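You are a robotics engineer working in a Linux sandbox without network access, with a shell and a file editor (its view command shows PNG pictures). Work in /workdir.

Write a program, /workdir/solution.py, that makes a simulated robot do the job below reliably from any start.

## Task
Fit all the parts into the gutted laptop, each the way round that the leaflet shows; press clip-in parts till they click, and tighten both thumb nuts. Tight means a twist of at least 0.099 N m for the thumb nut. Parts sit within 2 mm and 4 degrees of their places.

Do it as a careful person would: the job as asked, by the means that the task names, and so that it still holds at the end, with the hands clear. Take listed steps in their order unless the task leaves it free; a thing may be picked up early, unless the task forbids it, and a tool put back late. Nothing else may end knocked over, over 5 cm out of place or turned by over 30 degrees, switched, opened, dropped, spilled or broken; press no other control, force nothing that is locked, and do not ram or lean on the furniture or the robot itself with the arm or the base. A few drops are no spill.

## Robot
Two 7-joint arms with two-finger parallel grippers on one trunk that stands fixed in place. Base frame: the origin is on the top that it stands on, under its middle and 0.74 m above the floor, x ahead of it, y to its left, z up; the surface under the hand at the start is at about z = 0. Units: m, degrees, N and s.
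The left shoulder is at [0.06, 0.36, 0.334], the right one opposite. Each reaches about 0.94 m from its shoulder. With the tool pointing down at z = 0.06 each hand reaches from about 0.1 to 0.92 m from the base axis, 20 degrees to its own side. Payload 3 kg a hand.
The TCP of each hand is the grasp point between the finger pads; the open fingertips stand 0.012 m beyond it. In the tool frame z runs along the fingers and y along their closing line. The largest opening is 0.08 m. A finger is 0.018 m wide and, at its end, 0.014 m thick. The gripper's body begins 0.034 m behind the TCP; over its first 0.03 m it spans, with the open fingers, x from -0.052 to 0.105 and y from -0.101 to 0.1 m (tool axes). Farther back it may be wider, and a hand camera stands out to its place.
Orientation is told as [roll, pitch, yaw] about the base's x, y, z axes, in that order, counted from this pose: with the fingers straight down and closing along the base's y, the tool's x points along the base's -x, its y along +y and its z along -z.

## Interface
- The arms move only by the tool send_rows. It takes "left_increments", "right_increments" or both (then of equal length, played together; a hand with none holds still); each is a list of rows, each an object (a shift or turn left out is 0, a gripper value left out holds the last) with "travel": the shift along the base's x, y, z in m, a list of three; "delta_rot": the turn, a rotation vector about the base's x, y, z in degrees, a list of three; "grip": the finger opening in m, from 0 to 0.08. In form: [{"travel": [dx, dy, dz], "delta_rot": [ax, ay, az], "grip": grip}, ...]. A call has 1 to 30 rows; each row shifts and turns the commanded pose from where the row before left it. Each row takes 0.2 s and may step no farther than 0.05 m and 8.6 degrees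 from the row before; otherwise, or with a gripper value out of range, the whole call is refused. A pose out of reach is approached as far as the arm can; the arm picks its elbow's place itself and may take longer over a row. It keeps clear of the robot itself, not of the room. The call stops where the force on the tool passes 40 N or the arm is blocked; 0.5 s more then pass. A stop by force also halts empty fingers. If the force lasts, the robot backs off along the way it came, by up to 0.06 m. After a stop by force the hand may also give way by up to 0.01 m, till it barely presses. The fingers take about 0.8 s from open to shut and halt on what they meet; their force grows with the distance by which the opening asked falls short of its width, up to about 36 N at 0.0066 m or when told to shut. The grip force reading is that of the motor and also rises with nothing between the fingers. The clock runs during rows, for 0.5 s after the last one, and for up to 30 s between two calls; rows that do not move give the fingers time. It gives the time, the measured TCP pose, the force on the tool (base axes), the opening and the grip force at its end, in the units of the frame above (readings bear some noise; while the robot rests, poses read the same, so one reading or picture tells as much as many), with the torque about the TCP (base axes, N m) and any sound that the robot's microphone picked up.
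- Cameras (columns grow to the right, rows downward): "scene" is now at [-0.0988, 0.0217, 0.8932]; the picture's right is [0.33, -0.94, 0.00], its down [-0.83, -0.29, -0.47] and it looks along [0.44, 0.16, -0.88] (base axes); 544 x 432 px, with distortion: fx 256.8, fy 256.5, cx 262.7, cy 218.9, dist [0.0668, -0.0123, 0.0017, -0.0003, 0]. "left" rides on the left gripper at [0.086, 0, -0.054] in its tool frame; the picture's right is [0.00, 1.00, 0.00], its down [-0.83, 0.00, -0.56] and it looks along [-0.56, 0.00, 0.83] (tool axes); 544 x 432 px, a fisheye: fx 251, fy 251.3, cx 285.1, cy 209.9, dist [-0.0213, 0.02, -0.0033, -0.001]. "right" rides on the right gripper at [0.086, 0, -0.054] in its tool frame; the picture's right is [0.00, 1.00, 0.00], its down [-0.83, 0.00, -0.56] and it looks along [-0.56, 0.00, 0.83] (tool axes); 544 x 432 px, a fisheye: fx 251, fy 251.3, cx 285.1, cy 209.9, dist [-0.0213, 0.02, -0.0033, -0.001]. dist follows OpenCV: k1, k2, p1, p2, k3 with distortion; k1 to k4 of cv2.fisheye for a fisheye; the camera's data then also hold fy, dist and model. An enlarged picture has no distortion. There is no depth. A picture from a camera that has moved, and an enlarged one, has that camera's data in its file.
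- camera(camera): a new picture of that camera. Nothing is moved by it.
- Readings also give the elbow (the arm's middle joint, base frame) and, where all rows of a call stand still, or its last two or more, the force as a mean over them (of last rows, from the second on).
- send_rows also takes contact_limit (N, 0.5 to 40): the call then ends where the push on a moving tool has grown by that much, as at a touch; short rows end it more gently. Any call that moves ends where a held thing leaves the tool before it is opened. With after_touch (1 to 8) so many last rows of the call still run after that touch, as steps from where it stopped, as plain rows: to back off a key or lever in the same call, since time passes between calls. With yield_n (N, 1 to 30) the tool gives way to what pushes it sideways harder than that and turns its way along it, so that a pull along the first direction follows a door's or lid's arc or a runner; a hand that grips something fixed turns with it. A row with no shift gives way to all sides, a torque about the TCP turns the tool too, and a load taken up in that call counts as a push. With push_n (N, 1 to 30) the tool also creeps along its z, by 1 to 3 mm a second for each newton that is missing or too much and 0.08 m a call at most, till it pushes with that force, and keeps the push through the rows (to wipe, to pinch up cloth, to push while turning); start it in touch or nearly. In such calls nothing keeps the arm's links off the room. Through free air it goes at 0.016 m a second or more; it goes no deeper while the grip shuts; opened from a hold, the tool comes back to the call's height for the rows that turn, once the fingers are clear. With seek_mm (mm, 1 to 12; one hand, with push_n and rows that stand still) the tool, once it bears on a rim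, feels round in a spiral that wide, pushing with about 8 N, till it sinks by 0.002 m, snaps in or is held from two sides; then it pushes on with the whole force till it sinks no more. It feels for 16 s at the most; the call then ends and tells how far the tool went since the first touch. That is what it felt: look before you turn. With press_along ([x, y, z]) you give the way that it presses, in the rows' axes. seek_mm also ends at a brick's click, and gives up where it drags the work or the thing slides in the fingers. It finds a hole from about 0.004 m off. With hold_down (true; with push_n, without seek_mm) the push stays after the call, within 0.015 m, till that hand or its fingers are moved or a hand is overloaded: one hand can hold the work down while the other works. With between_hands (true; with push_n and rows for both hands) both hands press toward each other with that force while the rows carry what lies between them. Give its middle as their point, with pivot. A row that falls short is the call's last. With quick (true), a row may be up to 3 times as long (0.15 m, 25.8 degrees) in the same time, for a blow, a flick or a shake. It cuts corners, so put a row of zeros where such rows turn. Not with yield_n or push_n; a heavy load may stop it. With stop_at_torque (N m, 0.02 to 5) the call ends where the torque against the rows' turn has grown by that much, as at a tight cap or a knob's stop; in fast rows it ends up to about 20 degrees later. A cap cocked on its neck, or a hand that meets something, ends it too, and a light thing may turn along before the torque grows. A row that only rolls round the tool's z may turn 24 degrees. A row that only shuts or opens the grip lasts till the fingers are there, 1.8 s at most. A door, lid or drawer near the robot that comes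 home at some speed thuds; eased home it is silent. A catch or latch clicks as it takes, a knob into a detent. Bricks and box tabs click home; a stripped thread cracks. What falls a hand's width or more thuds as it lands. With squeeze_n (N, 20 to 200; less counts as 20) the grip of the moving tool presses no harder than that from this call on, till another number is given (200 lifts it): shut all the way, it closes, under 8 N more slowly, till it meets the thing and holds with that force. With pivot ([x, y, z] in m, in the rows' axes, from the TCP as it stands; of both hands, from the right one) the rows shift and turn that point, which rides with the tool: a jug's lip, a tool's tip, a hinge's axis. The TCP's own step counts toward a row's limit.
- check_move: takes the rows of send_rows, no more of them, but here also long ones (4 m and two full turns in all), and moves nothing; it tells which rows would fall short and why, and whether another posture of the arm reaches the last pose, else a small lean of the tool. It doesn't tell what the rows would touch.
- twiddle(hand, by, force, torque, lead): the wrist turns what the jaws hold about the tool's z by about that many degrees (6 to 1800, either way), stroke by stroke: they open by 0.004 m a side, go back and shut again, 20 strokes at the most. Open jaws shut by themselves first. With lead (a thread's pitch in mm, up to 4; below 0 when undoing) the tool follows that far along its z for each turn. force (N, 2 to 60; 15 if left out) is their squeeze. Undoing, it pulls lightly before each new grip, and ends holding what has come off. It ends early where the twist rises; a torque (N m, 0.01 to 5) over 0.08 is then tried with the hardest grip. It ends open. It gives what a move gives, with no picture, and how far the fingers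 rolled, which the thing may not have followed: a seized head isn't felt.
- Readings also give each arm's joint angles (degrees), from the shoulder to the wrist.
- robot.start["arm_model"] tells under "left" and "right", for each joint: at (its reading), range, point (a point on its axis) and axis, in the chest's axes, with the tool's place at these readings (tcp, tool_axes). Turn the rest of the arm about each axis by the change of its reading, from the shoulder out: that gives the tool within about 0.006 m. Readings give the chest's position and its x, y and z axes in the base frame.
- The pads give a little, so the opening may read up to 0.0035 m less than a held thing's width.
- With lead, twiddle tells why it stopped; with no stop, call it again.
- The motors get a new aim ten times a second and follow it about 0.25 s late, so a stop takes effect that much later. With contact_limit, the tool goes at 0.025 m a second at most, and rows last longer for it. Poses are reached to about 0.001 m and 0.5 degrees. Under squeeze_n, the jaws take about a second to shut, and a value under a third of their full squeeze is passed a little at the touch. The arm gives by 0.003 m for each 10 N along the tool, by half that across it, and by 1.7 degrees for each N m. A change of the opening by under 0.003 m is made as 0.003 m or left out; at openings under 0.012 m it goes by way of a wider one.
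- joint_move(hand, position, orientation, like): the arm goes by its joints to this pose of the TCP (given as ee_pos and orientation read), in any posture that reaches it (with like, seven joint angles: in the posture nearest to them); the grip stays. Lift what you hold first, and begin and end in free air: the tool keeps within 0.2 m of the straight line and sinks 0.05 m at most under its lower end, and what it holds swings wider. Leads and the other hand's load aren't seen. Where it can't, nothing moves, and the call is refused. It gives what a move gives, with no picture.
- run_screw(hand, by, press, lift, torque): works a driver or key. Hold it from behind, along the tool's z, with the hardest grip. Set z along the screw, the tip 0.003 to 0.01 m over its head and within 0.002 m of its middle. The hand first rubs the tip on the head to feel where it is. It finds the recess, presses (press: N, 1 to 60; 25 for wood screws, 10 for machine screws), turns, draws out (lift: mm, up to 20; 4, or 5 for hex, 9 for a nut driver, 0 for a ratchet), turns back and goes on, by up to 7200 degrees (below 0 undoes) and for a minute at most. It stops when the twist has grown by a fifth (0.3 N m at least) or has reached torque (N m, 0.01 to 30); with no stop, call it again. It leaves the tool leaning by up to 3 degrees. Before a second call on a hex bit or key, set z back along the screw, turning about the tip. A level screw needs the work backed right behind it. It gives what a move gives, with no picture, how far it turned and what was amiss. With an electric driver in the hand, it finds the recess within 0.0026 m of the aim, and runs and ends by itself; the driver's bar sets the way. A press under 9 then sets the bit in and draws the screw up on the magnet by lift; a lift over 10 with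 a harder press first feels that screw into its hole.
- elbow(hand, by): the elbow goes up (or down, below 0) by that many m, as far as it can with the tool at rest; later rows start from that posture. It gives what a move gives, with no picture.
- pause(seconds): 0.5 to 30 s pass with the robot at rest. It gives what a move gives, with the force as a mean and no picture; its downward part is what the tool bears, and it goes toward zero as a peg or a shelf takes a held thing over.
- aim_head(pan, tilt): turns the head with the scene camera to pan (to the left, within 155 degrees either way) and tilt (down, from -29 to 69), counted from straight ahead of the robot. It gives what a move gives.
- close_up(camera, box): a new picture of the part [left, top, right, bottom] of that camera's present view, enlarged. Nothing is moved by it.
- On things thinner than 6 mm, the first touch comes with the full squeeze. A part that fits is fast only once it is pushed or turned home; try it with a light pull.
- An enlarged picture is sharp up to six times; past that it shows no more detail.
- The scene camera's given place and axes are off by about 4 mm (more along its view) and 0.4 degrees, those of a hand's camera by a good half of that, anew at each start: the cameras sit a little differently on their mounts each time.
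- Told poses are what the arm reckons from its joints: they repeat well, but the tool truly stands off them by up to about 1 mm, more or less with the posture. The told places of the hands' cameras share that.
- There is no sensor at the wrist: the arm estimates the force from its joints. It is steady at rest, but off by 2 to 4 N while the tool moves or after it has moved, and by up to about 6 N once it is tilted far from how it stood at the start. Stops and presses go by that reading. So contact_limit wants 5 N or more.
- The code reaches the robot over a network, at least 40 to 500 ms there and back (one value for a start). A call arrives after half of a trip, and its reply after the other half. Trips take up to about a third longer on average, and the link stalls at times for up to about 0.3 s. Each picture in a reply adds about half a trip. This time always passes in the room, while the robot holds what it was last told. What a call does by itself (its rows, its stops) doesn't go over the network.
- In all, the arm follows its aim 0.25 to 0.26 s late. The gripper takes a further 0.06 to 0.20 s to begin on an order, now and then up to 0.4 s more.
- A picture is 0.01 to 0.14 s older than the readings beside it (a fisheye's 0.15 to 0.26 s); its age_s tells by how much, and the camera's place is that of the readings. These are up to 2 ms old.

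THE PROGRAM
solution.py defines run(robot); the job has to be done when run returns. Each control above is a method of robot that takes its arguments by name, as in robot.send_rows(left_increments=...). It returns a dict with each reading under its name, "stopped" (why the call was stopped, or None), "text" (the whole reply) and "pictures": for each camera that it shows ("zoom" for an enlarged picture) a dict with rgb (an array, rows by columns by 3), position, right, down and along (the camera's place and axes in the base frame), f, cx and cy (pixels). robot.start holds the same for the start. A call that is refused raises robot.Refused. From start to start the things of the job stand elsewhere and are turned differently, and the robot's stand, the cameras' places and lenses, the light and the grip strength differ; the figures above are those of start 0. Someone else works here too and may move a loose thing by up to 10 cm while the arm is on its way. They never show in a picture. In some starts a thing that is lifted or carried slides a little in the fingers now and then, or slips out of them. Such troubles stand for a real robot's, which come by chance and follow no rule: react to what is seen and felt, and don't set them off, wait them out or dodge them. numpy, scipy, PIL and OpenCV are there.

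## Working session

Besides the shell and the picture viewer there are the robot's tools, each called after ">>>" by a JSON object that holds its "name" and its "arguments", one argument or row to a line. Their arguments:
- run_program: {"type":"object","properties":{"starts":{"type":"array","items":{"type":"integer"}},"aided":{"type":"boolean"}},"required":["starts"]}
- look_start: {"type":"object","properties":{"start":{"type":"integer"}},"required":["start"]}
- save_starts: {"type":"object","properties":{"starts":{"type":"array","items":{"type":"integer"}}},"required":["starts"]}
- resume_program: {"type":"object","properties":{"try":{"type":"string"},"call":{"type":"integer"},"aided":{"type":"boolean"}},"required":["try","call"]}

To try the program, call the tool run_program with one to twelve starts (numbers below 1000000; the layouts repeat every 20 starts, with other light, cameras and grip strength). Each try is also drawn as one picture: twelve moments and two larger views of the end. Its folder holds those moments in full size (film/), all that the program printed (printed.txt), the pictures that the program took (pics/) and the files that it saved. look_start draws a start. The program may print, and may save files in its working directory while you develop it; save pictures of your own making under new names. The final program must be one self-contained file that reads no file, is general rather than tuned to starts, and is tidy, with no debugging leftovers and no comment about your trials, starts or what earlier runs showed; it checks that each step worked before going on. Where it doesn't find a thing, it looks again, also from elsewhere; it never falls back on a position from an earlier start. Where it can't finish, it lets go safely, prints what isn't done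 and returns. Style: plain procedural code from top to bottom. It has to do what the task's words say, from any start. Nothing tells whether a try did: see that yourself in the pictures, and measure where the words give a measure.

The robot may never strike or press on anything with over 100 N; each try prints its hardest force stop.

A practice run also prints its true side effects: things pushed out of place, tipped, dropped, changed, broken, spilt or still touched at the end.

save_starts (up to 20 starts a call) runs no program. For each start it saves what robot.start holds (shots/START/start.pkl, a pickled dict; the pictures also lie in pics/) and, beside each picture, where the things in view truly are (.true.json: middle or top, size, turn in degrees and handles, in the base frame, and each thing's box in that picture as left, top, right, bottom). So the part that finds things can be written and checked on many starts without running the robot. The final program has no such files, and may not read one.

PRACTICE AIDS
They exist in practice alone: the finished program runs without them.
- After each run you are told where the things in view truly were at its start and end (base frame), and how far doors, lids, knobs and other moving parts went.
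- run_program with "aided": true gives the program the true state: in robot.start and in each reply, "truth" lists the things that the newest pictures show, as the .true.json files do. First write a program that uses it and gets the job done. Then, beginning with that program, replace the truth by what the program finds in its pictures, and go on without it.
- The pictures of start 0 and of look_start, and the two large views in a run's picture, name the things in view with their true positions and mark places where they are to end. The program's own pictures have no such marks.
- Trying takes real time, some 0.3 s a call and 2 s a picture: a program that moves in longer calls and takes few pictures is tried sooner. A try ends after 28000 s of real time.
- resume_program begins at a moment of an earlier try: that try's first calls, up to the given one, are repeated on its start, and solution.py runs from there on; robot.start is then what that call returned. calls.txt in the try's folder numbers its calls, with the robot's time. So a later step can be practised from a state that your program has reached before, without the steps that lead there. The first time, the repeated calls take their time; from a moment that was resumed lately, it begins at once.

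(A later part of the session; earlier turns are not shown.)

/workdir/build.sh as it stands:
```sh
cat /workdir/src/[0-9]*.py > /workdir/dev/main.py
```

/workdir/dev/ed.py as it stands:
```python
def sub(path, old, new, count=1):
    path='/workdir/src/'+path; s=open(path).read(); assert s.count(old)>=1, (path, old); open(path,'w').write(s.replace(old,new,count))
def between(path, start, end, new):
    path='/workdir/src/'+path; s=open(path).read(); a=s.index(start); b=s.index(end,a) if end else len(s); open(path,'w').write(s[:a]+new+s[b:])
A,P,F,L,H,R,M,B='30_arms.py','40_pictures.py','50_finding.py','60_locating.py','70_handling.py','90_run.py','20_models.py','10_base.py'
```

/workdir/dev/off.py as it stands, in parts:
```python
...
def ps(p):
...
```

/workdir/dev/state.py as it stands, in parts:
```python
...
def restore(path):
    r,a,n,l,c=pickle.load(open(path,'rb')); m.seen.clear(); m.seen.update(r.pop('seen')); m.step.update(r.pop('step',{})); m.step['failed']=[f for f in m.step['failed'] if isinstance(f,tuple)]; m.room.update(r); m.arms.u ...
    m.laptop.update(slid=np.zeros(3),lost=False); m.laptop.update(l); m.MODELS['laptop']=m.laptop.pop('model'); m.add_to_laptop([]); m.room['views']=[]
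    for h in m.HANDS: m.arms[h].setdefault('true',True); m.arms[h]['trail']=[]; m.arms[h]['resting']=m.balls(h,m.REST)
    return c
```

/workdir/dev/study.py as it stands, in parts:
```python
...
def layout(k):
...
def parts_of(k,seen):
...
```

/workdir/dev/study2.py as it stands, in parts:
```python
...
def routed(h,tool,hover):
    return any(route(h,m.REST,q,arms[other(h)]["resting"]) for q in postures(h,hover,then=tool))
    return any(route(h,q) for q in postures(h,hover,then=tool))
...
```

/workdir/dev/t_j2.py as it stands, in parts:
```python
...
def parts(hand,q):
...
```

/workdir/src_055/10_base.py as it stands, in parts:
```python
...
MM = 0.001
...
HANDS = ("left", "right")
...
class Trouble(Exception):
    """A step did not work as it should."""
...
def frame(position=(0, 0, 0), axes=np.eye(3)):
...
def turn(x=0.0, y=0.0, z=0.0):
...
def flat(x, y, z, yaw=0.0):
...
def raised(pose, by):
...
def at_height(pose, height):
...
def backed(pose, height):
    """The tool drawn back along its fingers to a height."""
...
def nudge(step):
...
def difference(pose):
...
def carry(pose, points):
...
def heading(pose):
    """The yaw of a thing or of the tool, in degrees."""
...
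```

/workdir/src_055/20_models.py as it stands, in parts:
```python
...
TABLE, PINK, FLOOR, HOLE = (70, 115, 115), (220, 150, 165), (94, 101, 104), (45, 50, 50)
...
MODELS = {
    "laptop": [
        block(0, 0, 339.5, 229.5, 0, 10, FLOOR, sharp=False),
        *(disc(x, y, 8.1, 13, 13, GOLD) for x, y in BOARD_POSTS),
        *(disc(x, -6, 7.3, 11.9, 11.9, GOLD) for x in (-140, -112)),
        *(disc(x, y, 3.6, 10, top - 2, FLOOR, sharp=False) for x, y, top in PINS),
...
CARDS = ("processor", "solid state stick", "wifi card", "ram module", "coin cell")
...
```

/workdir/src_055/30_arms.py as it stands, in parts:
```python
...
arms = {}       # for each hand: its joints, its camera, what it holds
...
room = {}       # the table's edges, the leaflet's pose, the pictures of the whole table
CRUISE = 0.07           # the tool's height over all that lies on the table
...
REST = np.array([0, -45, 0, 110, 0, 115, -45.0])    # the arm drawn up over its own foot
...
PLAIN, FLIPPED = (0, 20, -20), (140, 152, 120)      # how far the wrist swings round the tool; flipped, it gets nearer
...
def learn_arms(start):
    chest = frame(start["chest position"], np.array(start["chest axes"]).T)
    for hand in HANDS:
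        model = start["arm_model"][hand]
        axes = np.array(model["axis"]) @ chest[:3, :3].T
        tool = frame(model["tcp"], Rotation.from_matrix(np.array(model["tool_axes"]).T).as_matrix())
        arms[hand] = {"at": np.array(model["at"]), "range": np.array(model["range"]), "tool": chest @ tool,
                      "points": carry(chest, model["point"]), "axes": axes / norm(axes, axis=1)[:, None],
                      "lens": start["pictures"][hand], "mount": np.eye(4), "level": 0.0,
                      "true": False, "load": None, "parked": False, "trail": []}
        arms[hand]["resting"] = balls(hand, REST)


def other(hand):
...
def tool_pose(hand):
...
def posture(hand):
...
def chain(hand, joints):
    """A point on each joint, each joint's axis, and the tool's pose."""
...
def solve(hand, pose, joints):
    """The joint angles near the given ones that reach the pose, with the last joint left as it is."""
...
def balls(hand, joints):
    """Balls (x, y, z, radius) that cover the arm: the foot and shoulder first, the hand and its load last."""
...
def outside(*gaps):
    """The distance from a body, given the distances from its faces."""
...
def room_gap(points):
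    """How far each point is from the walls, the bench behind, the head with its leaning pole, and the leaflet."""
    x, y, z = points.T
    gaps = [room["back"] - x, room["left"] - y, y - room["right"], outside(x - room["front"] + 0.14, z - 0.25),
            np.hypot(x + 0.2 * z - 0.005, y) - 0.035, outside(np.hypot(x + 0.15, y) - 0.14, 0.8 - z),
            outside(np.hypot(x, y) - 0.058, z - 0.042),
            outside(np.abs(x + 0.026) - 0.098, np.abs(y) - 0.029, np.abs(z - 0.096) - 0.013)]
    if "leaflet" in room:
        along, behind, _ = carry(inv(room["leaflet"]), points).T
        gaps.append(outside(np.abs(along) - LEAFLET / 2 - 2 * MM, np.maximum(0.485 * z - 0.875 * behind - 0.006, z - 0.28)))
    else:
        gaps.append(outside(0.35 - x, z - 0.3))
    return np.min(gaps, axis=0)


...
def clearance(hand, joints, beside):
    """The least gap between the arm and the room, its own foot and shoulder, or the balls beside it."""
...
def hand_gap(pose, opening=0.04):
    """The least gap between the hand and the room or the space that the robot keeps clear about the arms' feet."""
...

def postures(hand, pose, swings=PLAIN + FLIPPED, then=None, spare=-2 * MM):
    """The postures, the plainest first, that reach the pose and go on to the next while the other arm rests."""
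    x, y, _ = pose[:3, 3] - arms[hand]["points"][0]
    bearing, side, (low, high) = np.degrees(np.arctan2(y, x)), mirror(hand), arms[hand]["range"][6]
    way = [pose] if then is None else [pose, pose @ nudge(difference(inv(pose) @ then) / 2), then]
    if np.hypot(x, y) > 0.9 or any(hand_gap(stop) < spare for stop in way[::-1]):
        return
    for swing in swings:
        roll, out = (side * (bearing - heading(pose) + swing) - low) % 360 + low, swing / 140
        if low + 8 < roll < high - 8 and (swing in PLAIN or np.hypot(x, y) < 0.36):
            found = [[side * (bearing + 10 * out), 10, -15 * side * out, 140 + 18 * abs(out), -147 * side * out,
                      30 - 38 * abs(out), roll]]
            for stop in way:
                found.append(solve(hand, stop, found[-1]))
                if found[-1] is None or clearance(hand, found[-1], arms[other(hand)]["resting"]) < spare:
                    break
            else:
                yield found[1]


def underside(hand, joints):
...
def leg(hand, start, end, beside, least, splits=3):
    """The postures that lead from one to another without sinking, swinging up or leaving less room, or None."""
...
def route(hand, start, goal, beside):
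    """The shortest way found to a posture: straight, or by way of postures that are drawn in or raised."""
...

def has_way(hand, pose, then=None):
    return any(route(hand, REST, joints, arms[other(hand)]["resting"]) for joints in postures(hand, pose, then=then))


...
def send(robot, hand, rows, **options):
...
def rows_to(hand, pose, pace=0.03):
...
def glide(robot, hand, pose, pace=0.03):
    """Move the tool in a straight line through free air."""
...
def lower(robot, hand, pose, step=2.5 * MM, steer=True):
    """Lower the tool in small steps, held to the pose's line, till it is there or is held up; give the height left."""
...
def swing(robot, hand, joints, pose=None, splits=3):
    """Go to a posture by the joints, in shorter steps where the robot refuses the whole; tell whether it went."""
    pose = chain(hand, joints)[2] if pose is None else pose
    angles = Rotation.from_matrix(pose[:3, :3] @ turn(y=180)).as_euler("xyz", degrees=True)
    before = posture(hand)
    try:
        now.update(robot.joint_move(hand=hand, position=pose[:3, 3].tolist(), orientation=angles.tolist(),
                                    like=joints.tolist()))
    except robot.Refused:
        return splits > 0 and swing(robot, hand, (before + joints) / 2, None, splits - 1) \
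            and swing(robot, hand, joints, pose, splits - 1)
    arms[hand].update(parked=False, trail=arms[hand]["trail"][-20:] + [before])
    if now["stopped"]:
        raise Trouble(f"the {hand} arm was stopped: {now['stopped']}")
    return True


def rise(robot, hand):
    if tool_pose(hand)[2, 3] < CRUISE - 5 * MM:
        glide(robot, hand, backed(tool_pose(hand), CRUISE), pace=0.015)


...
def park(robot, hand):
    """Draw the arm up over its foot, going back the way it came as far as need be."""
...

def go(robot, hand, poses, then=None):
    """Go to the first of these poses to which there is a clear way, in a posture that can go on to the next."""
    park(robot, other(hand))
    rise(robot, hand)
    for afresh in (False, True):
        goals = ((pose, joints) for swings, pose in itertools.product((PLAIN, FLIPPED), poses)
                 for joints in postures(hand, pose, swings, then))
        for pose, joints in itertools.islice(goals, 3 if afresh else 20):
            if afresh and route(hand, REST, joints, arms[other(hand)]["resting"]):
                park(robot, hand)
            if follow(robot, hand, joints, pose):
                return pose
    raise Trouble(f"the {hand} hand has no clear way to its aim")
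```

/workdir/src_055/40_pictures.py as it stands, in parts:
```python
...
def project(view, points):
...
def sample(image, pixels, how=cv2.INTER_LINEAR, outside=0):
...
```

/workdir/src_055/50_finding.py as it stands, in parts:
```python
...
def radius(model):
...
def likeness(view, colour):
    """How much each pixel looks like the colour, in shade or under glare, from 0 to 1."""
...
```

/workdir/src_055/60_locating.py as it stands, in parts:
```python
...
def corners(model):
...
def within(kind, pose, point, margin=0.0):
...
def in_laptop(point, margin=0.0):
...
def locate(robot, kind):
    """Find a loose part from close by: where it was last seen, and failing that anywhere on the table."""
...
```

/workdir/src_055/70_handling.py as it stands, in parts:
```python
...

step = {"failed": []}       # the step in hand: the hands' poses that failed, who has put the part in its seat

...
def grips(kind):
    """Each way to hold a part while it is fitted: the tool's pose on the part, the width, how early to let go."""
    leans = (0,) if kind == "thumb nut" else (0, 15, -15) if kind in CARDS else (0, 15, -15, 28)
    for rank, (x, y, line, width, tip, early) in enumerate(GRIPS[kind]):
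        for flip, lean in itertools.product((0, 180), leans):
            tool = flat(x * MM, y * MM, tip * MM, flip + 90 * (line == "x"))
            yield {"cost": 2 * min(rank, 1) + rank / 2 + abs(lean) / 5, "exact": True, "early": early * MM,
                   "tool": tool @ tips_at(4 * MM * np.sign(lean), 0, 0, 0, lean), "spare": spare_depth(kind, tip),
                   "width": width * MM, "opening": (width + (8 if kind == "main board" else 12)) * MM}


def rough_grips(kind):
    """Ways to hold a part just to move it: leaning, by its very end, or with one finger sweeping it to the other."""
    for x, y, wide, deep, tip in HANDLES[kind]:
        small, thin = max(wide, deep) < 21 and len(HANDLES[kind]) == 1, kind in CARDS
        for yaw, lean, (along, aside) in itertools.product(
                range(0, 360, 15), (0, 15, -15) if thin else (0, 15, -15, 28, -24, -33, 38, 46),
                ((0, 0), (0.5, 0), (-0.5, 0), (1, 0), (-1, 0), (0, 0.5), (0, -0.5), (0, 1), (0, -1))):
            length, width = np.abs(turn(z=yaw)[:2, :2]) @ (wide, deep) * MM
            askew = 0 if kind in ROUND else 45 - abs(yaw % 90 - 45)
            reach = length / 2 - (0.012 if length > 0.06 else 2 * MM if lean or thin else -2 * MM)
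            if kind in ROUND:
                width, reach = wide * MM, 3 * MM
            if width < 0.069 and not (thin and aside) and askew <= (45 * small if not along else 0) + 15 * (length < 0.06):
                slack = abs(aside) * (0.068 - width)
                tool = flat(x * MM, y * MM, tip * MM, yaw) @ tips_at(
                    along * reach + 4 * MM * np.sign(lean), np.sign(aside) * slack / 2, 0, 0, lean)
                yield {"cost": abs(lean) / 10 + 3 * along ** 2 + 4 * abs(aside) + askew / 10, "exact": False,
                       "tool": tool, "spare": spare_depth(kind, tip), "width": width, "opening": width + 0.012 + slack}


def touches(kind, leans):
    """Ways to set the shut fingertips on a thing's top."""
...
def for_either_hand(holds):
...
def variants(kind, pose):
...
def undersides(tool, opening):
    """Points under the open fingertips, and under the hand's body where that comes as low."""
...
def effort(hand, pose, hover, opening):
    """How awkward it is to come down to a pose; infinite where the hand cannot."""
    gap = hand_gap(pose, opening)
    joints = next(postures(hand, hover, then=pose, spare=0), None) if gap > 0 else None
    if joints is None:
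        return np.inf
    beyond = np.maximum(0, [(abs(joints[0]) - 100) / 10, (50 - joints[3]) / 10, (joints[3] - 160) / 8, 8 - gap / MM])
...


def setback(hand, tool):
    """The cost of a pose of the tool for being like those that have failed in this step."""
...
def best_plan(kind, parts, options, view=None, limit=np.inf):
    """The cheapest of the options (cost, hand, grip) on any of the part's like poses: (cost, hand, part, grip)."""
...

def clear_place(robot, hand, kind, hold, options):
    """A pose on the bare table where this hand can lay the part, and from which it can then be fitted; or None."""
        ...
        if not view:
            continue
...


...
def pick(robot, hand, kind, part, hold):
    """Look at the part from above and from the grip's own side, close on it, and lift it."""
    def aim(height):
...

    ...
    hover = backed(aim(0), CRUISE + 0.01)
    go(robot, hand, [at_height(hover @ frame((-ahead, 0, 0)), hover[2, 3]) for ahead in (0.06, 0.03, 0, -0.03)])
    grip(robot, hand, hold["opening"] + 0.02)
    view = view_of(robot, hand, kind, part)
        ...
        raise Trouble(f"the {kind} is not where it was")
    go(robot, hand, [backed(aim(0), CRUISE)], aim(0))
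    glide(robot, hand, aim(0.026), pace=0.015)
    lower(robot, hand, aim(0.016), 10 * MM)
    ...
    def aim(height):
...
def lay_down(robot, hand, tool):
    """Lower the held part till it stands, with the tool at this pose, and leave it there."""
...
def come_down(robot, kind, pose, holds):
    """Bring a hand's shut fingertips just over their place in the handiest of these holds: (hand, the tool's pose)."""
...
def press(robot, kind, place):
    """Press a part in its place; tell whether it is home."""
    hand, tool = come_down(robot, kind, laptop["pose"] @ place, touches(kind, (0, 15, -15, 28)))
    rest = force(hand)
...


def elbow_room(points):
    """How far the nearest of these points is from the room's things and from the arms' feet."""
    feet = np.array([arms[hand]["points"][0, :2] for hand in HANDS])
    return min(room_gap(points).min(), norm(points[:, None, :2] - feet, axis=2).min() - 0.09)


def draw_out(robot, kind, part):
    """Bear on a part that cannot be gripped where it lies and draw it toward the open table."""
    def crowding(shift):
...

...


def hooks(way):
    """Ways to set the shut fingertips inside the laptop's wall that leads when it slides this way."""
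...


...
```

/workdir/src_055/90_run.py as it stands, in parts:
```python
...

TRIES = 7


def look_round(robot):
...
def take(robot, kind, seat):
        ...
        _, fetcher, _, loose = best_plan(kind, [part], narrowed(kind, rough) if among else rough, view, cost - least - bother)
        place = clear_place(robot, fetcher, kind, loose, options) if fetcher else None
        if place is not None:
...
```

```bash
cd /workdir; cat > /tmp/e.py <<'EOF'
exec(open('/workdir/dev/ed.py').read())
sub(A,'def postures(hand, pose, swings=PLAIN + FLIPPED, then=None, spare=-2 * MM):','def postures(hand, pose, *then, swings=PLAIN + FLIPPED, spare=-2 * MM):')
sub(A,'''    way = [pose] if then is None else [pose, pose @ nudge(difference(inv(pose) @ then) / 2), then]
''','''    way = [pose]
    for stop in then:
        way += [way[-1] @ nudge(difference(inv(way[-1]) @ stop) / 2), stop]
''')
sub(A,'def has_way(hand, pose, then=None):','def has_way(hand, *poses):')
sub(A,'for joints in postures(hand, pose, then=then))','for joints in postures(hand, *poses))')
sub(A,'def go(robot, hand, poses, then=None):','def go(robot, hand, poses, *then):')
sub(A,'for joints in postures(hand, pose, swings, then))','for joints in postures(hand, pose, *then, swings=swings))')
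sub(H,'postures(hand, hover, then=pose, spare=0)','postures(hand, hover, pose, spare=0)')
sub(A,'''    """How far each point is from the walls, the bench behind, the head with its leaning pole, and the leaflet."""
    x, y, z = points.T
''','''    """How far each point is from the walls, the bench, the head on its leaning pole, the arms' heels, the leaflet."""
    (x, y, z), foot = points.T, arms["left"]["points"][0]
''')
sub(A,'''            outside(np.hypot(x, y) - 0.058, z - 0.042),
''','''            outside(np.hypot(x, y) - 0.058, z - 0.042),
            outside(np.abs(x - foot[0] + 0.075) - 0.08, np.abs(np.abs(y) - foot[1]) - 0.09, z - 0.06),
''')
between(H,'def draw_out','def hooks','''def crowding(points):
    """How badly a part with these corners is hemmed in."""
    return -elbow_room(points) - elbow_room(points.mean(0, keepdims=True)) + 0.1 * in_laptop(points, 0.01).any()


def draw_out(robot, kind, part):
    """Bear on a part that cannot be gripped where it lies and draw it toward the open table."""
    hand, tool = come_down(robot, kind, part, touches(kind, LEANS))
    rim, shifts = carry(part, corners(MODELS[kind])), [turn(z=way) @ (0.05, 0, 0) for way in range(0, 360, 20)]
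    lower(robot, hand, raised(tool, -2.5 * MM), steer=False)
    for shift in sorted(shifts, key=lambda s: crowding(rim + s))[:6]:
        joints = solve(hand, frame(shift) @ tool, posture(hand))
        if joints is not None and min(hand_gap(frame(share * shift) @ tool, 0) for share in (0.2, 0.5, 1)) > 0:
            send(robot, hand, rows_to(hand, frame(shift) @ tool_pose(hand), 3 * MM), push_n=10, press_along=[0, 0, -1])
            break
    send(robot, hand, [{"travel": [0, 0, 6 * MM]}] * 3)
    rise(robot, hand)


def sweeps(kind, part, view):
    """Ways for the end of a speaker to push a part out over bare table, the best first: (its pose, the shift)."""
    rim, found = carry(part, corners(MODELS[kind])), []
    for way, side, far in itertools.product(range(0, 360, 10), (0, 180), (0.06, 0.09, 0.12)):
        ahead = turn(z=way)[:, 0]
        behind = ((rim - part[:3, 3]) @ ahead).min() - 0.019
        start = flat(*(part[:3, 3] + behind * ahead), way + side) @ frame((0, 0.013, 1.5 * MM))
        both = np.vstack([rim, carry(start, corners(MODELS["speaker"]))])
        swept = np.vstack([both + share * far * ahead for share in np.linspace(0, 1, 8)])
        if elbow_room(swept) > 2 * MM and not in_laptop(swept, 4 * MM).any():
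            ground = swept[~within(kind, part, swept, 4 * MM)] * (1, 1, 0)
            bare = sample(likeness(view, TABLE), project(view, ground) / 2, outside=0.5) > 0.2
            found.append((crowding(rim + far * ahead) - 0.1 * bare.mean(), start, far * ahead))
    return [sweep[1:] for sweep in sorted(found, key=lambda f: f[0])]


def rake_plan(kind, part, view, speaker, sight):
    """The best sweep for which a hand can take the speaker by its other end: (hand, its pose, grip, start, shift)."""
    ends = for_either_hand(hold for hold in rough_grips("speaker") if hold["tool"][1, 3] > 0.02 and hold["opening"] < 0.04)
    for start, shift in sweeps(kind, part, view)[:60]:
        options = []
        for cost, hand, hold in ends:
            tool = start @ hold["tool"]
            way = backed(tool, CRUISE), tool, frame(shift) @ tool, backed(frame(shift) @ tool, CRUISE)
            if not any(in_laptop(points[points[:, 2] < 0.035]).any() for points in (undersides(p, 0.025) for p in way)) \\
                    and next(postures(hand, *way, spare=0), None) is not None and has_way(hand, *way):
                options.append((cost, hand, hold))
        _, hand, pose, hold = best_plan("speaker", variants("speaker", speaker), options, sight)
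        if hand:
            return hand, pose, hold, start, shift
    raise Trouble(f"the {kind} lies out of reach")


def rake_out(robot, kind, part, view):
    """Push a small part that no finger can reach toward the open table with a speaker, and put that back."""
    hand, speaker, hold, start, shift = rake_plan(kind, part, view, *locate(robot, "speaker"))
    pick(robot, hand, "speaker", speaker, hold)
    tool = start @ hold["tool"]
    step["failed"].append((hand, tool))
    go(robot, hand, [backed(tool, CRUISE)], tool, frame(shift) @ tool)
    glide(robot, hand, backed(tool, tool[2, 3] + 0.016), pace=0.01)
    if lower(robot, hand, tool) > 3 * MM:
        raise Trouble(f"the speaker does not get down beside the {kind}")
    seen[kind].insert(0, (1, frame(shift) @ part))
    glide(robot, hand, frame(shift) @ tool, pace=0.005)
    glide(robot, hand, frame(0.9 * shift) @ tool, pace=0.005)
    lay_down(robot, hand, arms[hand]["load"]["home"])


''')
sub(H,'(0, 15, -15) if thin else (0, 15, -15, 28, -24, -33, 38, 46),','LEANS[:3] if thin else LEANS,')
sub(H,'''leans = (0,) if kind == "thumb nut" else (0, 15, -15) if kind in CARDS else (0, 15, -15, 28)''','''leans = LEANS[:1 if kind == "thumb nut" else 3 if kind in CARDS else 4]''')
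sub(H,'touches(kind, (0, 15, -15, 28))','touches(kind, LEANS[:4])')
sub(H,'''step = {"failed": []} ''','''LEANS = (0, 15, -15, 28, -24, -33, 38, 46)      # how the tool may lean over the table, the mildest first
step = {"failed": []} ''')
sub(R,'''        else:
            draw_out(robot, kind, part)''','''        elif radius(MODELS[kind]) < 0.025:
            rake_out(robot, kind, part, view)
        else:
            draw_out(robot, kind, part)''')
EOF
python /tmp/e.py && sh build.sh && cd dev && sed -i 's/postures(h,hover,then=tool)/postures(h,hover,tool)/' study2.py && cat > t_k1.py <<'EOF'
from study import *
for k,kind in eval(sys.argv[1]):
    seen=layout(k); PP=parts_of(k,seen); part=PP[kind][0]
    view={'n':0}; m.likeness=lambda v,c:np.ones((10,10),np.float32); m.project=lambda v,p:np.ones((len(p),2))*5
    t=time.time(); S=sweeps(kind,part,view); print(k,ps(part),len(S),[ (round(heading(a)),np.round(b*1e3)[:2]) for a,b in S[:8]])
    try:
        h,pose,hold,start,shift=rake_plan(kind,part,view,PP['speaker'][0],None); tool=start@hold['tool']
        print('  ',h,ps(hold['tool']),ps(start),np.round(shift,3),'%.0fs'%(time.time()-t))
        for q in postures(h,backed(tool,CRUISE),tool,frame(shift)@tool): print('     ',np.round(q),round(clearance(h,q,arms[other(h)]['resting'])*1e3),round(hand_gap(tool)*1e3),round(hand_gap(frame(shift)@tool)*1e3))
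        end=frame(shift)@part; R=for_either_hand(rough_grips(kind)); c,h,p,g=best_plan(kind,[end],R); print('   then fetch',c,h)
    except Trouble as e: print(e,'%.0fs'%(time.time()-t))
EOF
(python t_k1.py '[(13,"charging jack"),(2,"thumb nut")]' > /tmp/a13.txt & python t_k1.py '[(15,"charging jack"),(15,"thumb nut")]' > /tmp/a15.txt; wait); cat /tmp/a13.txt /tmp/a15.txt
```

```text
13 (-34.00 77.00 0.00 | 0.00 0.00 153.00) 36 [(40, array([92., 77.])), (50, array([77., 92.])), (30, array([104.,  60.])), (50, array([58., 69.])), (0, array([-90.,   0.])), (20, array([113.,  41.])), (10, array([-118.,  -21.])), (0, array([-120.,    0.]))]
the charging jack lies out of reach 2s
2 (132.00 273.00 0.00 | 0.00 0.00 -169.00) 19 [(-120, array([ -60., -104.])), (-130, array([-77., -92.])), (-120, array([-45., -78.])), (-140, array([-92., -77.])), (-130, array([-58., -69.])), (-150, array([-104.,  -60.])), (-120, array([-30., -52.])), (-140, array([-69., -58.]))]
   right (0.00 21.69 16.10 | 180.00 15.00 90.00) (159.37 285.40 1.50 | 0.00 0.00 -130.00) [-0.077 -0.092  0.   ] 1s
      [ 47.  40.  29. 112. -10.  26. -62.] 16 1 29
      [ 29.  52.  49. 110. -41.  33. -42.] 15 1 29
   then fetch 2.2896668255567394 right
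15 (-62.00 90.00 0.00 | 0.00 0.00 42.00) 132 [(-30, array([-78.,  45.])), (-30, array([-104.,   60.])), (140, array([-69.,  58.])), (-40, array([-69.,  58.])), (-20, array([-85.,  31.])), (-20, array([-113.,   41.])), (140, array([-92.,  77.])), (-40, array([-92.,  77.]))]
the charging jack lies out of reach 3s
15 (512.00 -96.00 0.00 | 0.00 0.00 -5.00) 196 [(180, array([-120.,    0.])), (0, array([-120.,    0.])), (170, array([-118.,   21.])), (-10, array([-118.,   21.])), (-170, array([-118.,  -21.])), (10, array([-118.,  -21.])), (160, array([-113.,   41.])), (-20, array([-113.,   41.]))]
   left (0.00 27.83 17.05 | -180.00 -38.00 -90.00) (533.01 -117.48 1.50 | 0.00 0.00 160.00) [-0.113  0.041  0.   ] 1s
      [ 51.  67.  14.  53. -41.  90. -40.] 15 2 114
   then fetch 0.0026709801047237833 left
```

```bash
cd /workdir; cat > /tmp/e.py <<'EOF'
exec(open('/workdir/dev/ed.py').read())
sub(H,'''    """How far the nearest of these points is from the room's things and from the arms' feet."""''','''    """How far the nearest of these points is from the room's things, the arms' feet and the table's edge."""''')
sub(H,'''norm(points[:, None, :2] - feet, axis=2).min() - 0.09)''','''norm(points[:, None, :2] - feet, axis=2).min() - 0.09,
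               points[:, 0].min() - room["front"])''')
EOF
python /tmp/e.py; sh build.sh; cd dev; cat > t_k2.py <<'EOF'
from t_j2 import *
k=int(sys.argv[1]); seen=layout(k); PP=parts_of(k,seen); kind='charging jack'; part=PP[kind][0]
view={'n':0}; m.likeness=lambda v,c:np.ones((10,10),np.float32); m.project=lambda v,p:np.ones((len(p),2))*5
S=sweeps(kind,part,view); print(len(S))
ends=[hold for hold in rough_grips("speaker") if hold["tool"][1, 3] > 0.02 and hold["opening"] < 0.04]; print(len(ends))
rows=[]
for start,shift in S:
    for hold in ends:
        tool=start@hold['tool']; way=backed(tool, CRUISE), tool, frame(shift) @ tool, backed(frame(shift) @ tool, CRUISE)
        G=[hand_gap(p,0.025) for p in (*way,frame(shift/2)@tool)]
        if min(G)<-0.003: continue
        for h in HANDS:
            best=None
            for q in postures(h,tool,spare=-0.02):
                cs=[]
                for p in way:
                    j=solve(h,p,q); cs.append(-0.099 if j is None else clearance(h,j,arms[other(h)]['resting']))
                rows.append((min(cs[1:3]),h,np.round(shift[:2]*1e3),round(np.degrees(np.arcsin(tool[2,0]))),round(heading(tool)),np.round(np.array(G)*1e3),np.round(np.array(cs)*1e3),np.round(q),parts(h,q)))
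rows.sort(key=lambda r:-r[0])
for r in rows[:14]: print(*r[1:])
EOF
(python t_k2.py 13 > /tmp/a13.txt & python t_k2.py 15 > /tmp/a15.txt; wait); cat /tmp/a13.txt /tmp/a15.txt
```

```text
20
13
right [59. 10.] 28 100 [39. 13. 17. 33. 11.] [-28.   1.  -1. -48.] [ 65.  46.  41. 114. -31.  62.  25.] pole 1(10) bar 13(19) other 19
right [59. 10.] -24 -80 [25. 33. 22. 18. 27.] [-14.  -9.   1. -32.] [  65.   43.   39.  118.  -31.   56. -154.] pole -9(10) 
right [60.  0.] -24 -90 [20. 25. 24.  5. 25.] [-22.   5. -10. -51.] [  58.   47.   44.  118.  -33.   57. -145.] pole 5(13) 
left [56. 21.] 0 -70 [16. 18. 21. 34. 21.] [-15. -10.  -7. -14.] [106.  26.  24. 148. 129. -13. -72.] pole -10(11) bench 8(13) 
right [56. 21.] -33 -70 [25. 43. 20. -3. 30.] [-20.  -5. -11. -64.] [  73.   46.   35.  111.  -28.   68. -164.] pole -5(10) 
left [113.  41.] 0 -70 [16. 18. 14. 15. 21.] [-15. -10. -14. -15.] [106.  26.  24. 148. 129. -13. -72.] pole -10(11) bench 8(13) 
right [60.  0.] 28 90 [44. 18. 12. 27. 12.] [-37.  16. -14. -60.] [ 57.  50.  46. 114. -33.  63.  35.] bar 18(19) other 16
left [59. 10.] 0 -80 [22. 24. 19. 31. 19.] [ -8.  -4. -15. -23.] [108.  25.  22. 149. 130. -12. -82.] pole -4(11) bench 14(13) 
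left [85. 31.] 0 -70 [16. 18. 28. 37. 21.] [-15. -10. -16. -20.] [106.  26.  24. 148. 129. -13. -72.] pole -10(11) bench 8(13) 
left [104.  60.] 0 -60 [ 9.  5. 20. 24. 24.] [-22. -17.  -0.  -2.] [103.  27.  26. 146. 128. -15. -62.] pole -17(11) bar 5(14) bench 5(13) 
left [78. 45.] 0 -60 [ 9.  5. 33. 45. 21.] [-22. -17.  -5. -10.] [103.  27.  26. 146. 128. -15. -62.] pole -17(11) bar 5(14) bench 5(13) 
left [52. 30.] 0 -60 [ 9.  5. 24. 34. 16.] [-22. -17.   1.  -7.] [103.  27.  26. 146. 128. -15. -62.] pole -17(11) bar 5(14) bench 5(13) 
right [89. 16.] -24 -80 [25. 33. 16. -1. 25.] [-14.  -9. -17. -57.] [  65.   43.   39.  118.  -31.   56. -154.] pole -9(10) 
right [56. 21.] 38 110 [34. 30. 25.  5. 32.] [-26.   1. -18. -72.] [ 74.  49.  36. 106. -28.  76.  16.] pole 1(11) other 16
109
13
left [59. 10.] 0 -80 [40. 42. 30. 46. 35.] [ 6. 23. 23. 17.] [113.  25.  22. 149. 129. -12. -76.]  
left [85. 31.] 0 -70 [34. 34. 22. 43. 35.] [-1. 16. 22. 15.] [111.  26.  25. 147. 128. -14. -66.] pole 16(9) 
left [56. 21.] 0 -70 [34. 34. 31. 49. 40.] [-1. 16. 28. 21.] [111.  26.  25. 147. 128. -14. -66.] pole 16(9) 
left [60.  0.] 0 -90 [44. 33. 27. 41. 33.] [11. 28. 16.  8.] [116.  24.  20. 150. 130. -11. -87.]  
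left [113.  41.] 0 -70 [34. 34. 14. 18. 31.] [-1. 16. 14. -1.] [111.  26.  25. 147. 128. -14. -66.] pole 16(9) 
left [-56. -21.] 0 -70 [48. 31. 34. 34. 40.] [11. 18. 13. -1.] [117.  22.  12. 155. 133.  -6. -74.] pole 18(11) 
left [89. 16.] 0 -80 [40. 42. 25. 32. 32.] [ 6. 23.  9.  3.] [113.  25.  22. 149. 129. -12. -76.]  
left [104.  60.] 0 -60 [27. 28. 10. 17. 35.] [-9.  8. 10.  0.] [109.  28.  27. 146. 128. -15. -56.] pole 8(9) 
left [78. 45.] 0 -60 [27. 28. 22. 34. 36.] [-9.  8. 22. 26.] [109.  28.  27. 146. 128. -15. -56.] pole 8(9) 
left [52. 30.] 0 -60 [27. 28. 35. 46. 32.] [-9.  8. 31. 22.] [109.  28.  27. 146. 128. -15. -56.] pole 8(9) 
left [-59. -10.] 0 -80 [46. 30. 41. 40. 35.] [-1.  7. 16.  5.] [116.  21.  12. 155. 133.  -6. -86.] pole 7(12) 
left [-52. -30.] 0 -60 [45. 37. 27. 26. 31.] [19. 23.  6. -8.] [118.  22.  13. 154. 133.  -7. -62.]  
left [ 59. -10.] 0 -100 [47. 30. 21. 34. 33.] [16. 30.  5. -2.] [117.  24.  18. 151. 131.  -9. -97.]  
left [118.  21.] 0 -80 [40. 42. 11. 13. 30.] [ 6. 23. -0. -3.] [113.  25.  22. 149. 129. -12. -76.]  
```

```bash
cd /workdir/dev; cat > t_k3.py <<'EOF'
from t_j2 import *
k=int(sys.argv[1]); seen=layout(k); PP=parts_of(k,seen); kind='charging jack'; part=PP[kind][0]
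view={'n':0}; m.likeness=lambda v,c:np.ones((10,10),np.float32); m.project=lambda v,p:np.ones((len(p),2))*5
S=sweeps(kind,part,view); print(len(S))
ends=[hold for hold in rough_grips("speaker") if hold["tool"][1, 3] > 0.02 and hold["opening"] < 0.04]; print(len(ends))
rows=[]; h='left'
for start,shift in S:
    if shift[0]<0.03: continue
    for hold in ends:
        tool=start@hold['tool']; way=backed(tool, CRUISE), tool, frame(shift) @ tool, backed(frame(shift) @ tool, CRUISE)
        G=[hand_gap(p,0.025) for p in (*way,frame(shift/2)@tool)]
        if min(G)<0: continue
        for sw in (-40,-30,30,40,100,120,130,140,152,160,165,170,175,-175,-170,-165,-160,-152,-140):
            m.PLAIN=(sw,) if abs(sw)<90 else ()
            for q in postures(h,tool,swings=(sw,),spare=-0.005):
                cs=[]
                for p in way:
                    j=solve(h,p,q); cs.append(-0.099 if j is None else clearance(h,j,arms[other(h)]['resting']))
                rows.append((min(cs),sw,np.round(shift[:2]*1e3),round(np.degrees(np.arcsin(tool[2,0]))),round(heading(tool)),np.round(np.array(G)*1e3),np.round(np.array(cs)*1e3),np.round(q),parts(h,q),solve(h,way[0],q)))
rows.sort(key=lambda r:-r[0])
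for r in rows[:12]: print(*r[1:-1],r[-1] is not None and bool(route(h,m.REST,r[-1],arms['right']['resting'])))
EOF
(python t_k3.py 13 > /tmp/a13.txt & python t_k3.py 15 > /tmp/a15.txt; wait); cat /tmp/a13.txt /tmp/a15.txt
```

```text
20
13
120 [59. 10.] 0 -80 [22. 24. 19. 31. 19.] [ -8.  -4. -15. -23.] [108.  25.  22. 149. 130. -12. -82.] pole -4(11) bench 14(13)  False
120 [118.  21.] 0 -80 [22. 24. 15. 16. 19.] [ -8.  -4. -28. -27.] [108.  25.  22. 149. 130. -12. -82.] pole -4(11) bench 14(13)  False
-140 [60.  0.] -24 -90 [20. 25. 24.  5. 25.] [-30.   6.  10. -24.] [  96.   15.   17.  163. -146.   23. -193.] pole 6(10)  False
120 [89. 16.] 0 -80 [22. 24. 22. 30. 19.] [ -8.  -4. -28. -31.] [108.  25.  22. 149. 130. -12. -82.] pole -4(11) bench 14(13)  False
120 [60.  0.] 0 -90 [27. 27. 15. 28. 17.] [ -3.   0. -25. -32.] [110.  24.  19. 150. 130. -10. -93.] pole 0(11) bench 19(13)  False
120 [90.  0.] 0 -90 [27. 27. 16. 30. 15.] [ -3.   0. -41. -44.] [110.  24.  19. 150. 130. -10. -93.] pole 0(11) bench 19(13)  False
30 [104.  60.] 0 -60 [ 9.  5. 20. 24. 24.] [-99.   5. -99. -99.] [116.  18.  12. 167.  40.  -6.  28.] pole 12(28) bar 5(14)  False
40 [104.  60.] 0 -60 [ 9.  5. 20. 24. 24.] [-99.   5. -99. -99.] [118.  18.  12. 165.  52.  -5.  18.] pole 12(28) bar 5(14) bench 18(12)  False
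30 [104.  60.] -15 -60 [32. 15.  6. 10. 35.] [-99.   8. -99. -99.] [133.  24.   7. 167.  54. -22.  27.] bar 16(14) bench 8(12)  False
-140 [113.  41.] 28 110 [35.  9.  3.  2. 23.] [-99.   7. -28. -99.] [ 162.   20.  -37.  158. -130.   15.    8.] pole 13(19) bar 9(19)  False
30 [113.  41.] 0 -70 [16. 18. 14. 15. 21.] [-99.  18. -99. -99.] [113.  17.  15. 168.  40.  -7.  18.] pole 18(28)  False
40 [113.  41.] 0 -70 [16. 18. 14. 15. 21.] [-99.  18. -99. -99.] [114.  18.  16. 167.  52.  -6.   8.] pole 18(28)  False
109
13
120 [60.  0.] 0 -90 [44. 33. 27. 41. 33.] [11. 28. 16.  8.] [116.  24.  20. 150. 130. -11. -87.]   False
120 [59. 10.] 0 -80 [40. 42. 30. 46. 35.] [ 6. 23. 23. 17.] [113.  25.  22. 149. 129. -12. -76.]   False
120 [89. 16.] 0 -80 [40. 42. 25. 32. 32.] [ 6. 23.  9.  3.] [113.  25.  22. 149. 129. -12. -76.]   False
130 [56. 21.] 0 -70 [34. 34. 31. 49. 40.] [-1. 11. 15.  7.] [114.  26.  20. 145. 137. -13. -76.] pole 11(11)  False
130 [59. 10.] 0 -80 [40. 42. 30. 46. 35.] [ 5. 16.  7. -1.] [115.  26.  19. 147. 138. -12. -86.] pole 16(11)  False
120 [85. 31.] 0 -70 [34. 34. 22. 43. 35.] [-1. 16. 22. 15.] [111.  26.  25. 147. 128. -14. -66.] pole 16(9)  False
120 [56. 21.] 0 -70 [34. 34. 31. 49. 40.] [-1. 16. 28. 21.] [111.  26.  25. 147. 128. -14. -66.] pole 16(9)  False
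120 [113.  41.] 0 -70 [34. 34. 14. 18. 31.] [-1. 16. 14. -1.] [111.  26.  25. 147. 128. -14. -66.] pole 16(9)  False
120 [ 59. -10.] 0 -100 [47. 30. 21. 34. 33.] [16. 30.  5. -2.] [117.  24.  18. 151. 131.  -9. -97.]   False
120 [118.  21.] 0 -80 [40. 42. 11. 13. 30.] [ 6. 23. -0. -3.] [113.  25.  22. 149. 129. -12. -76.]   False
130 [85. 31.] 0 -70 [34. 34. 22. 43. 35.] [-1. 11.  3. -3.] [114.  26.  20. 145. 137. -13. -76.] pole 11(11)  False
130 [113.  41.] 0 -70 [34. 34. 14. 18. 31.] [-1. 11. -2. -5.] [114.  26.  20. 145. 137. -13. -76.] pole 11(11)  False
```

```bash
cd /workdir; cat > /tmp/e.py <<'EOF'
exec(open('/workdir/dev/ed.py').read())
sub(A,'''def has_way(hand, *poses):''','''def winding_route(hand, goal):
    """A way from rest into a narrow place, or None: two trees of random steps grow till they meet."""
    dice, beside, (low, high) = np.random.default_rng(len(sounds)), arms[other(hand)]["resting"], arms[hand]["range"].T
    trees = [[REST]], [[goal]]

    def grow(tree, target, most):
        way = tree[norm(np.array([branch[-1] for branch in tree]) - target, axis=1).argmin()]
        count = int(norm(target - way[-1]) / 5) + 1
        for joints in np.linspace(way[-1], target, count + 1)[1:most + 1]:
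            if clearance(hand, joints, beside) < 3 * MM or underside(hand, joints) < 0.025:
                return False
            tree.append(way + [joints])
        return True

    for k in range(3000):
        one, two = trees[k % 2], trees[1 - k % 2]
        size = len(one)
        grow(one, np.clip(one[dice.integers(size)][-1] + dice.normal(0, 25, 7), low + 4, high - 4), 8)
        if len(one) > size and grow(two, one[-1][-1], 999):
            stops, way = trees[0][-1] + trees[1][-1][-2::-1], [REST]
            while stops:
                far = max(n for n, stop in enumerate(stops) if n == 0 or leg(hand, way[-1], stop, beside, 3 * MM, 0))
                way, stops = way + [stops[far]], stops[far + 1:]
            return way[1:]
    return None


def has_way(hand, *poses):''')
sub(A,'"parked": False, "trail": []}','"parked": False, "trail": [], "ceiling": CRUISE}')
sub(A,'''trail=arms[hand]["trail"][-20:] + [before])''','''trail=arms[hand]["trail"][-30:] + [before], ceiling=CRUISE)''')
sub(A,'''    if tool_pose(hand)[2, 3] < CRUISE - 5 * MM:
        glide(robot, hand, backed(tool_pose(hand), CRUISE), pace=0.015)''','''    if tool_pose(hand)[2, 3] < arms[hand]["ceiling"] - 5 * MM:
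        glide(robot, hand, backed(tool_pose(hand), arms[hand]["ceiling"]), pace=0.015)''')
sub(A,'''def go(robot, hand, poses, *then):''','''def wind_in(robot, hand, way):
    """Follow a winding way into a narrow place, where the tool then has to keep low."""
    for each in HANDS:
        park(robot, each)
    if not all(swing(robot, hand, joints) for joints in way):
        raise Trouble(f"the {hand} hand does not get into the narrow place")
    arms[hand]["ceiling"] = tool_pose(hand)[2, 3]


def go(robot, hand, poses, *then):''')
sub(H,'''def clear_place(''','''def cramped_grip(kind, part):
    """The grip that leaves the arm most room in a narrow place, with the way there: (hand, grip), or None twice."""
    found = []
    for hold in sorted(rough_grips(kind), key=lambda g: -hand_gap(part @ g["tool"], g["opening"]))[:40]:
        tool = part @ hold["tool"]
        for hand in HANDS:
            beside = arms[other(hand)]["resting"]
            for joints in postures(hand, backed(tool, tool[2, 3] + 0.026), tool, swings=range(-170, 171, 10), spare=4 * MM):
                gap = min(clearance(hand, joints, beside), hand_gap(tool, hold["opening"]))
                found.append((hold["cost"] + setback(hand, tool) - gap / MM, hand, hold, joints))
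    for _, hand, hold, joints in sorted(found, key=lambda f: f[0])[:12]:
        way = winding_route(hand, joints)
        if way:
            return hand, dict(hold, way=way)
    return None, None


def clear_place(''')
sub(H,'''    go(robot, hand, [at_height(hover @ frame((-ahead, 0, 0)), hover[2, 3]) for ahead in (0.06, 0.03, 0, -0.03)])
''','''    if "way" in hold:
        wind_in(robot, hand, hold["way"])
    else:
        go(robot, hand, [at_height(hover @ frame((-ahead, 0, 0)), hover[2, 3]) for ahead in (0.06, 0.03, 0, -0.03)])
''')
sub(H,'''    go(robot, hand, [backed(aim(0), CRUISE)], aim(0))
    glide(robot, hand, aim(0.026), pace=0.015)''','''    if "way" not in hold:
        go(robot, hand, [backed(aim(0), CRUISE)], aim(0))
    glide(robot, hand, aim(0.026), pace=0.015)''')
sub(R,'''        place = clear_place(''','''        if not hand and not fetcher and radius(MODELS[kind]) < SMALL:
            fetcher, loose = cramped_grip(kind, part)
        place = clear_place(''')
sub(R,'''        elif radius(MODELS[kind]) < 0.025:''','''        elif radius(MODELS[kind]) < SMALL and kind != "speaker":''')
sub(R,'TRIES = 7\n','TRIES = 7\nSMALL = 0.03        # parts within this radius can be carried out of a narrow place\n')
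EOF
python /tmp/e.py; sh build.sh; cd dev; sed -i "s/m.arms\[h\]\['trail'\]=\[\];/m.arms[h]['trail']=[]; m.arms[h].setdefault('ceiling',m.CRUISE);/" state.py; cat > t_k4.py <<'EOF'
from t_j2 import *
k=int(sys.argv[1]); seen=layout(k); PP=parts_of(k,seen); kind=sys.argv[2]; part=PP[kind][0]
_w=m.winding_route
def w(h,q):
    t=time.time(); r=_w(h,q); print('   try',h,np.round(q).astype(int),'%.0f'%(clearance(h,q,arms[other(h)]['resting'])*1e3),r and len(r),'%.0fs'%(time.time()-t),flush=True); return r
m.winding_route=w
t=time.time(); h,hold=cramped_grip(kind,part); print(k,h,'%.0fs'%(time.time()-t))
if h:
    print(ps(hold['tool']),hold['cost'],hold['opening'],hand_gap(part@hold['tool']))
    for j in hold['way']: print('       ',np.round(j).astype(int),np.round(chain(h,j)[2][:3,3]*1e3),parts(h,j))
EOF
(python t_k4.py 13 'charging jack' > /tmp/a13.txt & (python t_k4.py 15 'charging jack'; python t_k4.py 2 'thumb nut') > /tmp/a15.txt; wait); cat /tmp/a13.txt /tmp/a15.txt
```

```text
13 None 2s
   try right [162  64 -59 106  35  78 -48] 17 6 2s
15 right 5s
(25.05 4.73 17.05 | -180.00 -38.00 -90.00) 7.8 0.08000000000000002 0.03158404426793128
        [ 74 -52   6  46  67  50  43] [-167. -612. 1161.]  
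        [136 -15  37  66  57  30 -26] [-414. -430. 1065.]  
        [159  36 -31  86   5  38 -47] [-473.  208.  293.] bench 19(24) 
        [156  46 -55  85  35  44 -48] [-250.  353.  295.] pole 4(11) 
        [158  61 -57 106  34  79 -47] [-47. 123.  46.] pole 13(11) 
        [162  64 -59 106  35  78 -48] [-60. 125.  43.] bench 17(13) 
2 None 0s
```

```bash
cd /workdir; cat > /tmp/e.py <<'EOF'
exec(open('/workdir/dev/ed.py').read())
between(H,'''    for hold in sorted(rough_grips(kind), key=lambda g: -hand_gap''','''    for _, hand, hold, joints in sorted(found''','''    for cost, hand, hold in for_either_hand(rough_grips(kind)):
        tool = part @ hold["tool"]
        for joints in postures(hand, backed(tool, tool[2, 3] + 0.026), tool, swings=range(-170, 171, 10), spare=4 * MM):
            gap = min(clearance(hand, joints, arms[other(hand)]["resting"]), hand_gap(tool, hold["opening"]), 0.012)
            behind = balls(hand, joints)[:, 0].min() < room["front"] - 0.14
            found += [(cost + setback(hand, tool) - gap / MM + 8 * behind, hand, hold, joints)] * int(gap > 3 * MM)
''')
sub(A,'''            if clearance(hand, joints, beside) < 3 * MM or underside(hand, joints) < 0.025:''','''            x, _, z = chain(hand, joints)[2][:3, 3]
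            if x < -0.2 or z > 0.7 or underside(hand, joints) < 0.025 or clearance(hand, joints, beside) < 3 * MM:''')
EOF
python /tmp/e.py; sh build.sh; cd dev; (python t_k4.py 13 'charging jack' > /tmp/a13.txt & (python t_k4.py 15 'charging jack'; python t_k4.py 2 'thumb nut') > /tmp/a15.txt; wait); cat /tmp/a13.txt /tmp/a15.txt
```

```text
13 None 4s
   try left [123  19  17 168  64 -22  12] 15 4 1s
15 left 10s
(-0.36 -1.36 16.10 | 180.00 15.00 75.00) 3.0 0.03286177511298911 0.010784288260812375
        [ 92 -70  31 160  89 -23  19] [ 13.  79. 637.]  
        [121 -47  29 153  78 -29  32] [-183.   63.  610.]  
        [135 -11  25 170  78 -28  -3] [-178.   81.  225.]  
        [123  19  17 168  64 -22  12] [-65.  95.  42.] bar 17(14) sh 15
2 None 1s
```

```bash
cd /workdir/dev; cat > t_k5.py <<'EOF'
from t_j2 import *
seen=layout(13); PP=parts_of(13,seen); kind='charging jack'; part=PP[kind][0]; rows=[]; h='left'; beside=arms['right']['resting']
rng=np.random.default_rng(0); low,high=arms[h]['range'].T
t=time.time()
H=[g for g in rough_grips(kind) if hand_gap(part@g['tool'],g['opening'])>0.003]; print(len(H))
for hold in H:
    tool=part@hold['tool']; hover=backed(tool,tool[2,3]+0.026)
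    if sys.argv[1]=='a': Q=postures(h,hover,swings=range(-170,171,10),spare=-0.005)
    else: Q=[solve(h,hover,[-20,-20,140,160,s*150,15,roll]) for s in (1,-1) for roll in range(-200,115,10)]
    for q in Q:
        if q is None: continue
        j=solve(h,tool,q)
        if j is not None: rows.append((min(clearance(h,q,beside),clearance(h,j,beside)),round(hold['cost'],1),round(np.degrees(np.arcsin(tool[2,0]))),round(heading(tool)),round(hold['opening']*1e3),round(hand_gap(tool,hold['opening'])*1e3),np.round(q).astype(int),parts(h,q),'/',parts(h,j)))
rows.sort(key=lambda r:-r[0]); print(time.time()-t)
for r in rows[:10]: print('%.0f'%(r[0]*1e3),*r[1:])
EOF
(python t_k5.py a > /tmp/a13.txt & python t_k5.py b > /tmp/a15.txt; wait); cat /tmp/a13.txt /tmp/a15.txt
```

```text
73
3.4828145503997803
2 8.3 -33 -87 57 11 [ 159   10  -40  165 -152   24 -175]   / pole 7(10) pfoot 15(24) 
-2 6.3 -33 -87 34 11 [ 150    9  -34  166 -153   25 -177]   / pole 7(10) pfoot 14(24) 
-4 8.3 -33 -87 57 12 [ 137    7  -25  167 -155   26 -179]  sh 18 / pole 9(10) pfoot 15(24) 
-17 7.9 -24 -102 80 3 [  83   11   24  161 -158   16 -199] pole 0(13)  / pole -17(10) pfoot 13(24) 
-18 7.4 -24 -87 57 11 [ 131   10  -23  161 -158   14 -180] pole 0(10)  / pole -18(10) pfoot 12(24) bar 19(21) 
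-19 10.9 -24 -72 80 17 [ 161   15  -49  160 -151    9 -166] pole -0(10)  / pole -19(10) pfoot 17(21) 
-20 8.9 -24 -72 57 16 [ 157   14  -45  160 -145   10 -174] pole -3(13)  / pole -20(10) pfoot 17(21) bar 19(21) 
-23 7.4 -24 -87 57 10 [ 128   10  -17  160 -151   14 -186] pole -4(10)  / pole -23(10) pfoot 12(24) bar 18(21) 
-23 9.4 -24 -87 80 10 [ 152   14  -36  158 -155   11 -174] pole -5(10)  / pole -23(10) pfoot 15(24) bar 17(21) 
-23 5.4 -24 -87 34 10 [ 139   11  -28  160 -157   13 -178] pole -4(10)  / pole -23(10) pfoot 12(24) bar 19(21) 
73
8.23292589187622
14 9.8 -33 -72 57 22 [   9  -25  118  162 -150   13 -150]   / pole 14(12) 
13 8.3 -33 -87 57 11 [   1  -17  124  164 -158   20 -160]  sh 15 / pole 13(12) pfoot 15(24) 
12 5.4 -24 -87 34 10 [  14  -30  124  160  157   13 -100]  sh 16 / pole 14(22) pfoot 12(24) bar 19(21) bench 12(10) 
11 11.8 -33 -72 80 21 [  12  -27  117  162 -157   13 -140]  sh 13 / pole 11(12) 
10 9.8 -33 -72 57 17 [   7  -23  119  160 -141   13 -160]   / pole 14(12) pfoot 20(24) 
10 10.3 -33 -87 80 11 [   3  -18  124  162 -156   19 -160]   / pole 10(12) pfoot 17(24) 
10 10.3 -33 -57 80 16 [  15  -35  115  159 -141    2 -140] bench 15(13)  / pole 10(12) pfoot 19(23) 
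10 11.8 -33 -72 80 21 [   8  -24  117  163 -151   15 -150]  sh 15 / pole 20(12) 
10 7.9 -24 -102 80 3 [  11  -25  124  161  159   16 -120] pole 16(12) sh 11 / pole 10(12) pfoot 13(24) 
10 10.9 -24 -72 80 17 [ 10 -32 126 159 161   7 -90] pole 18(12)  / pole 10(12) pfoot 17(21) bench 10(10) 
```

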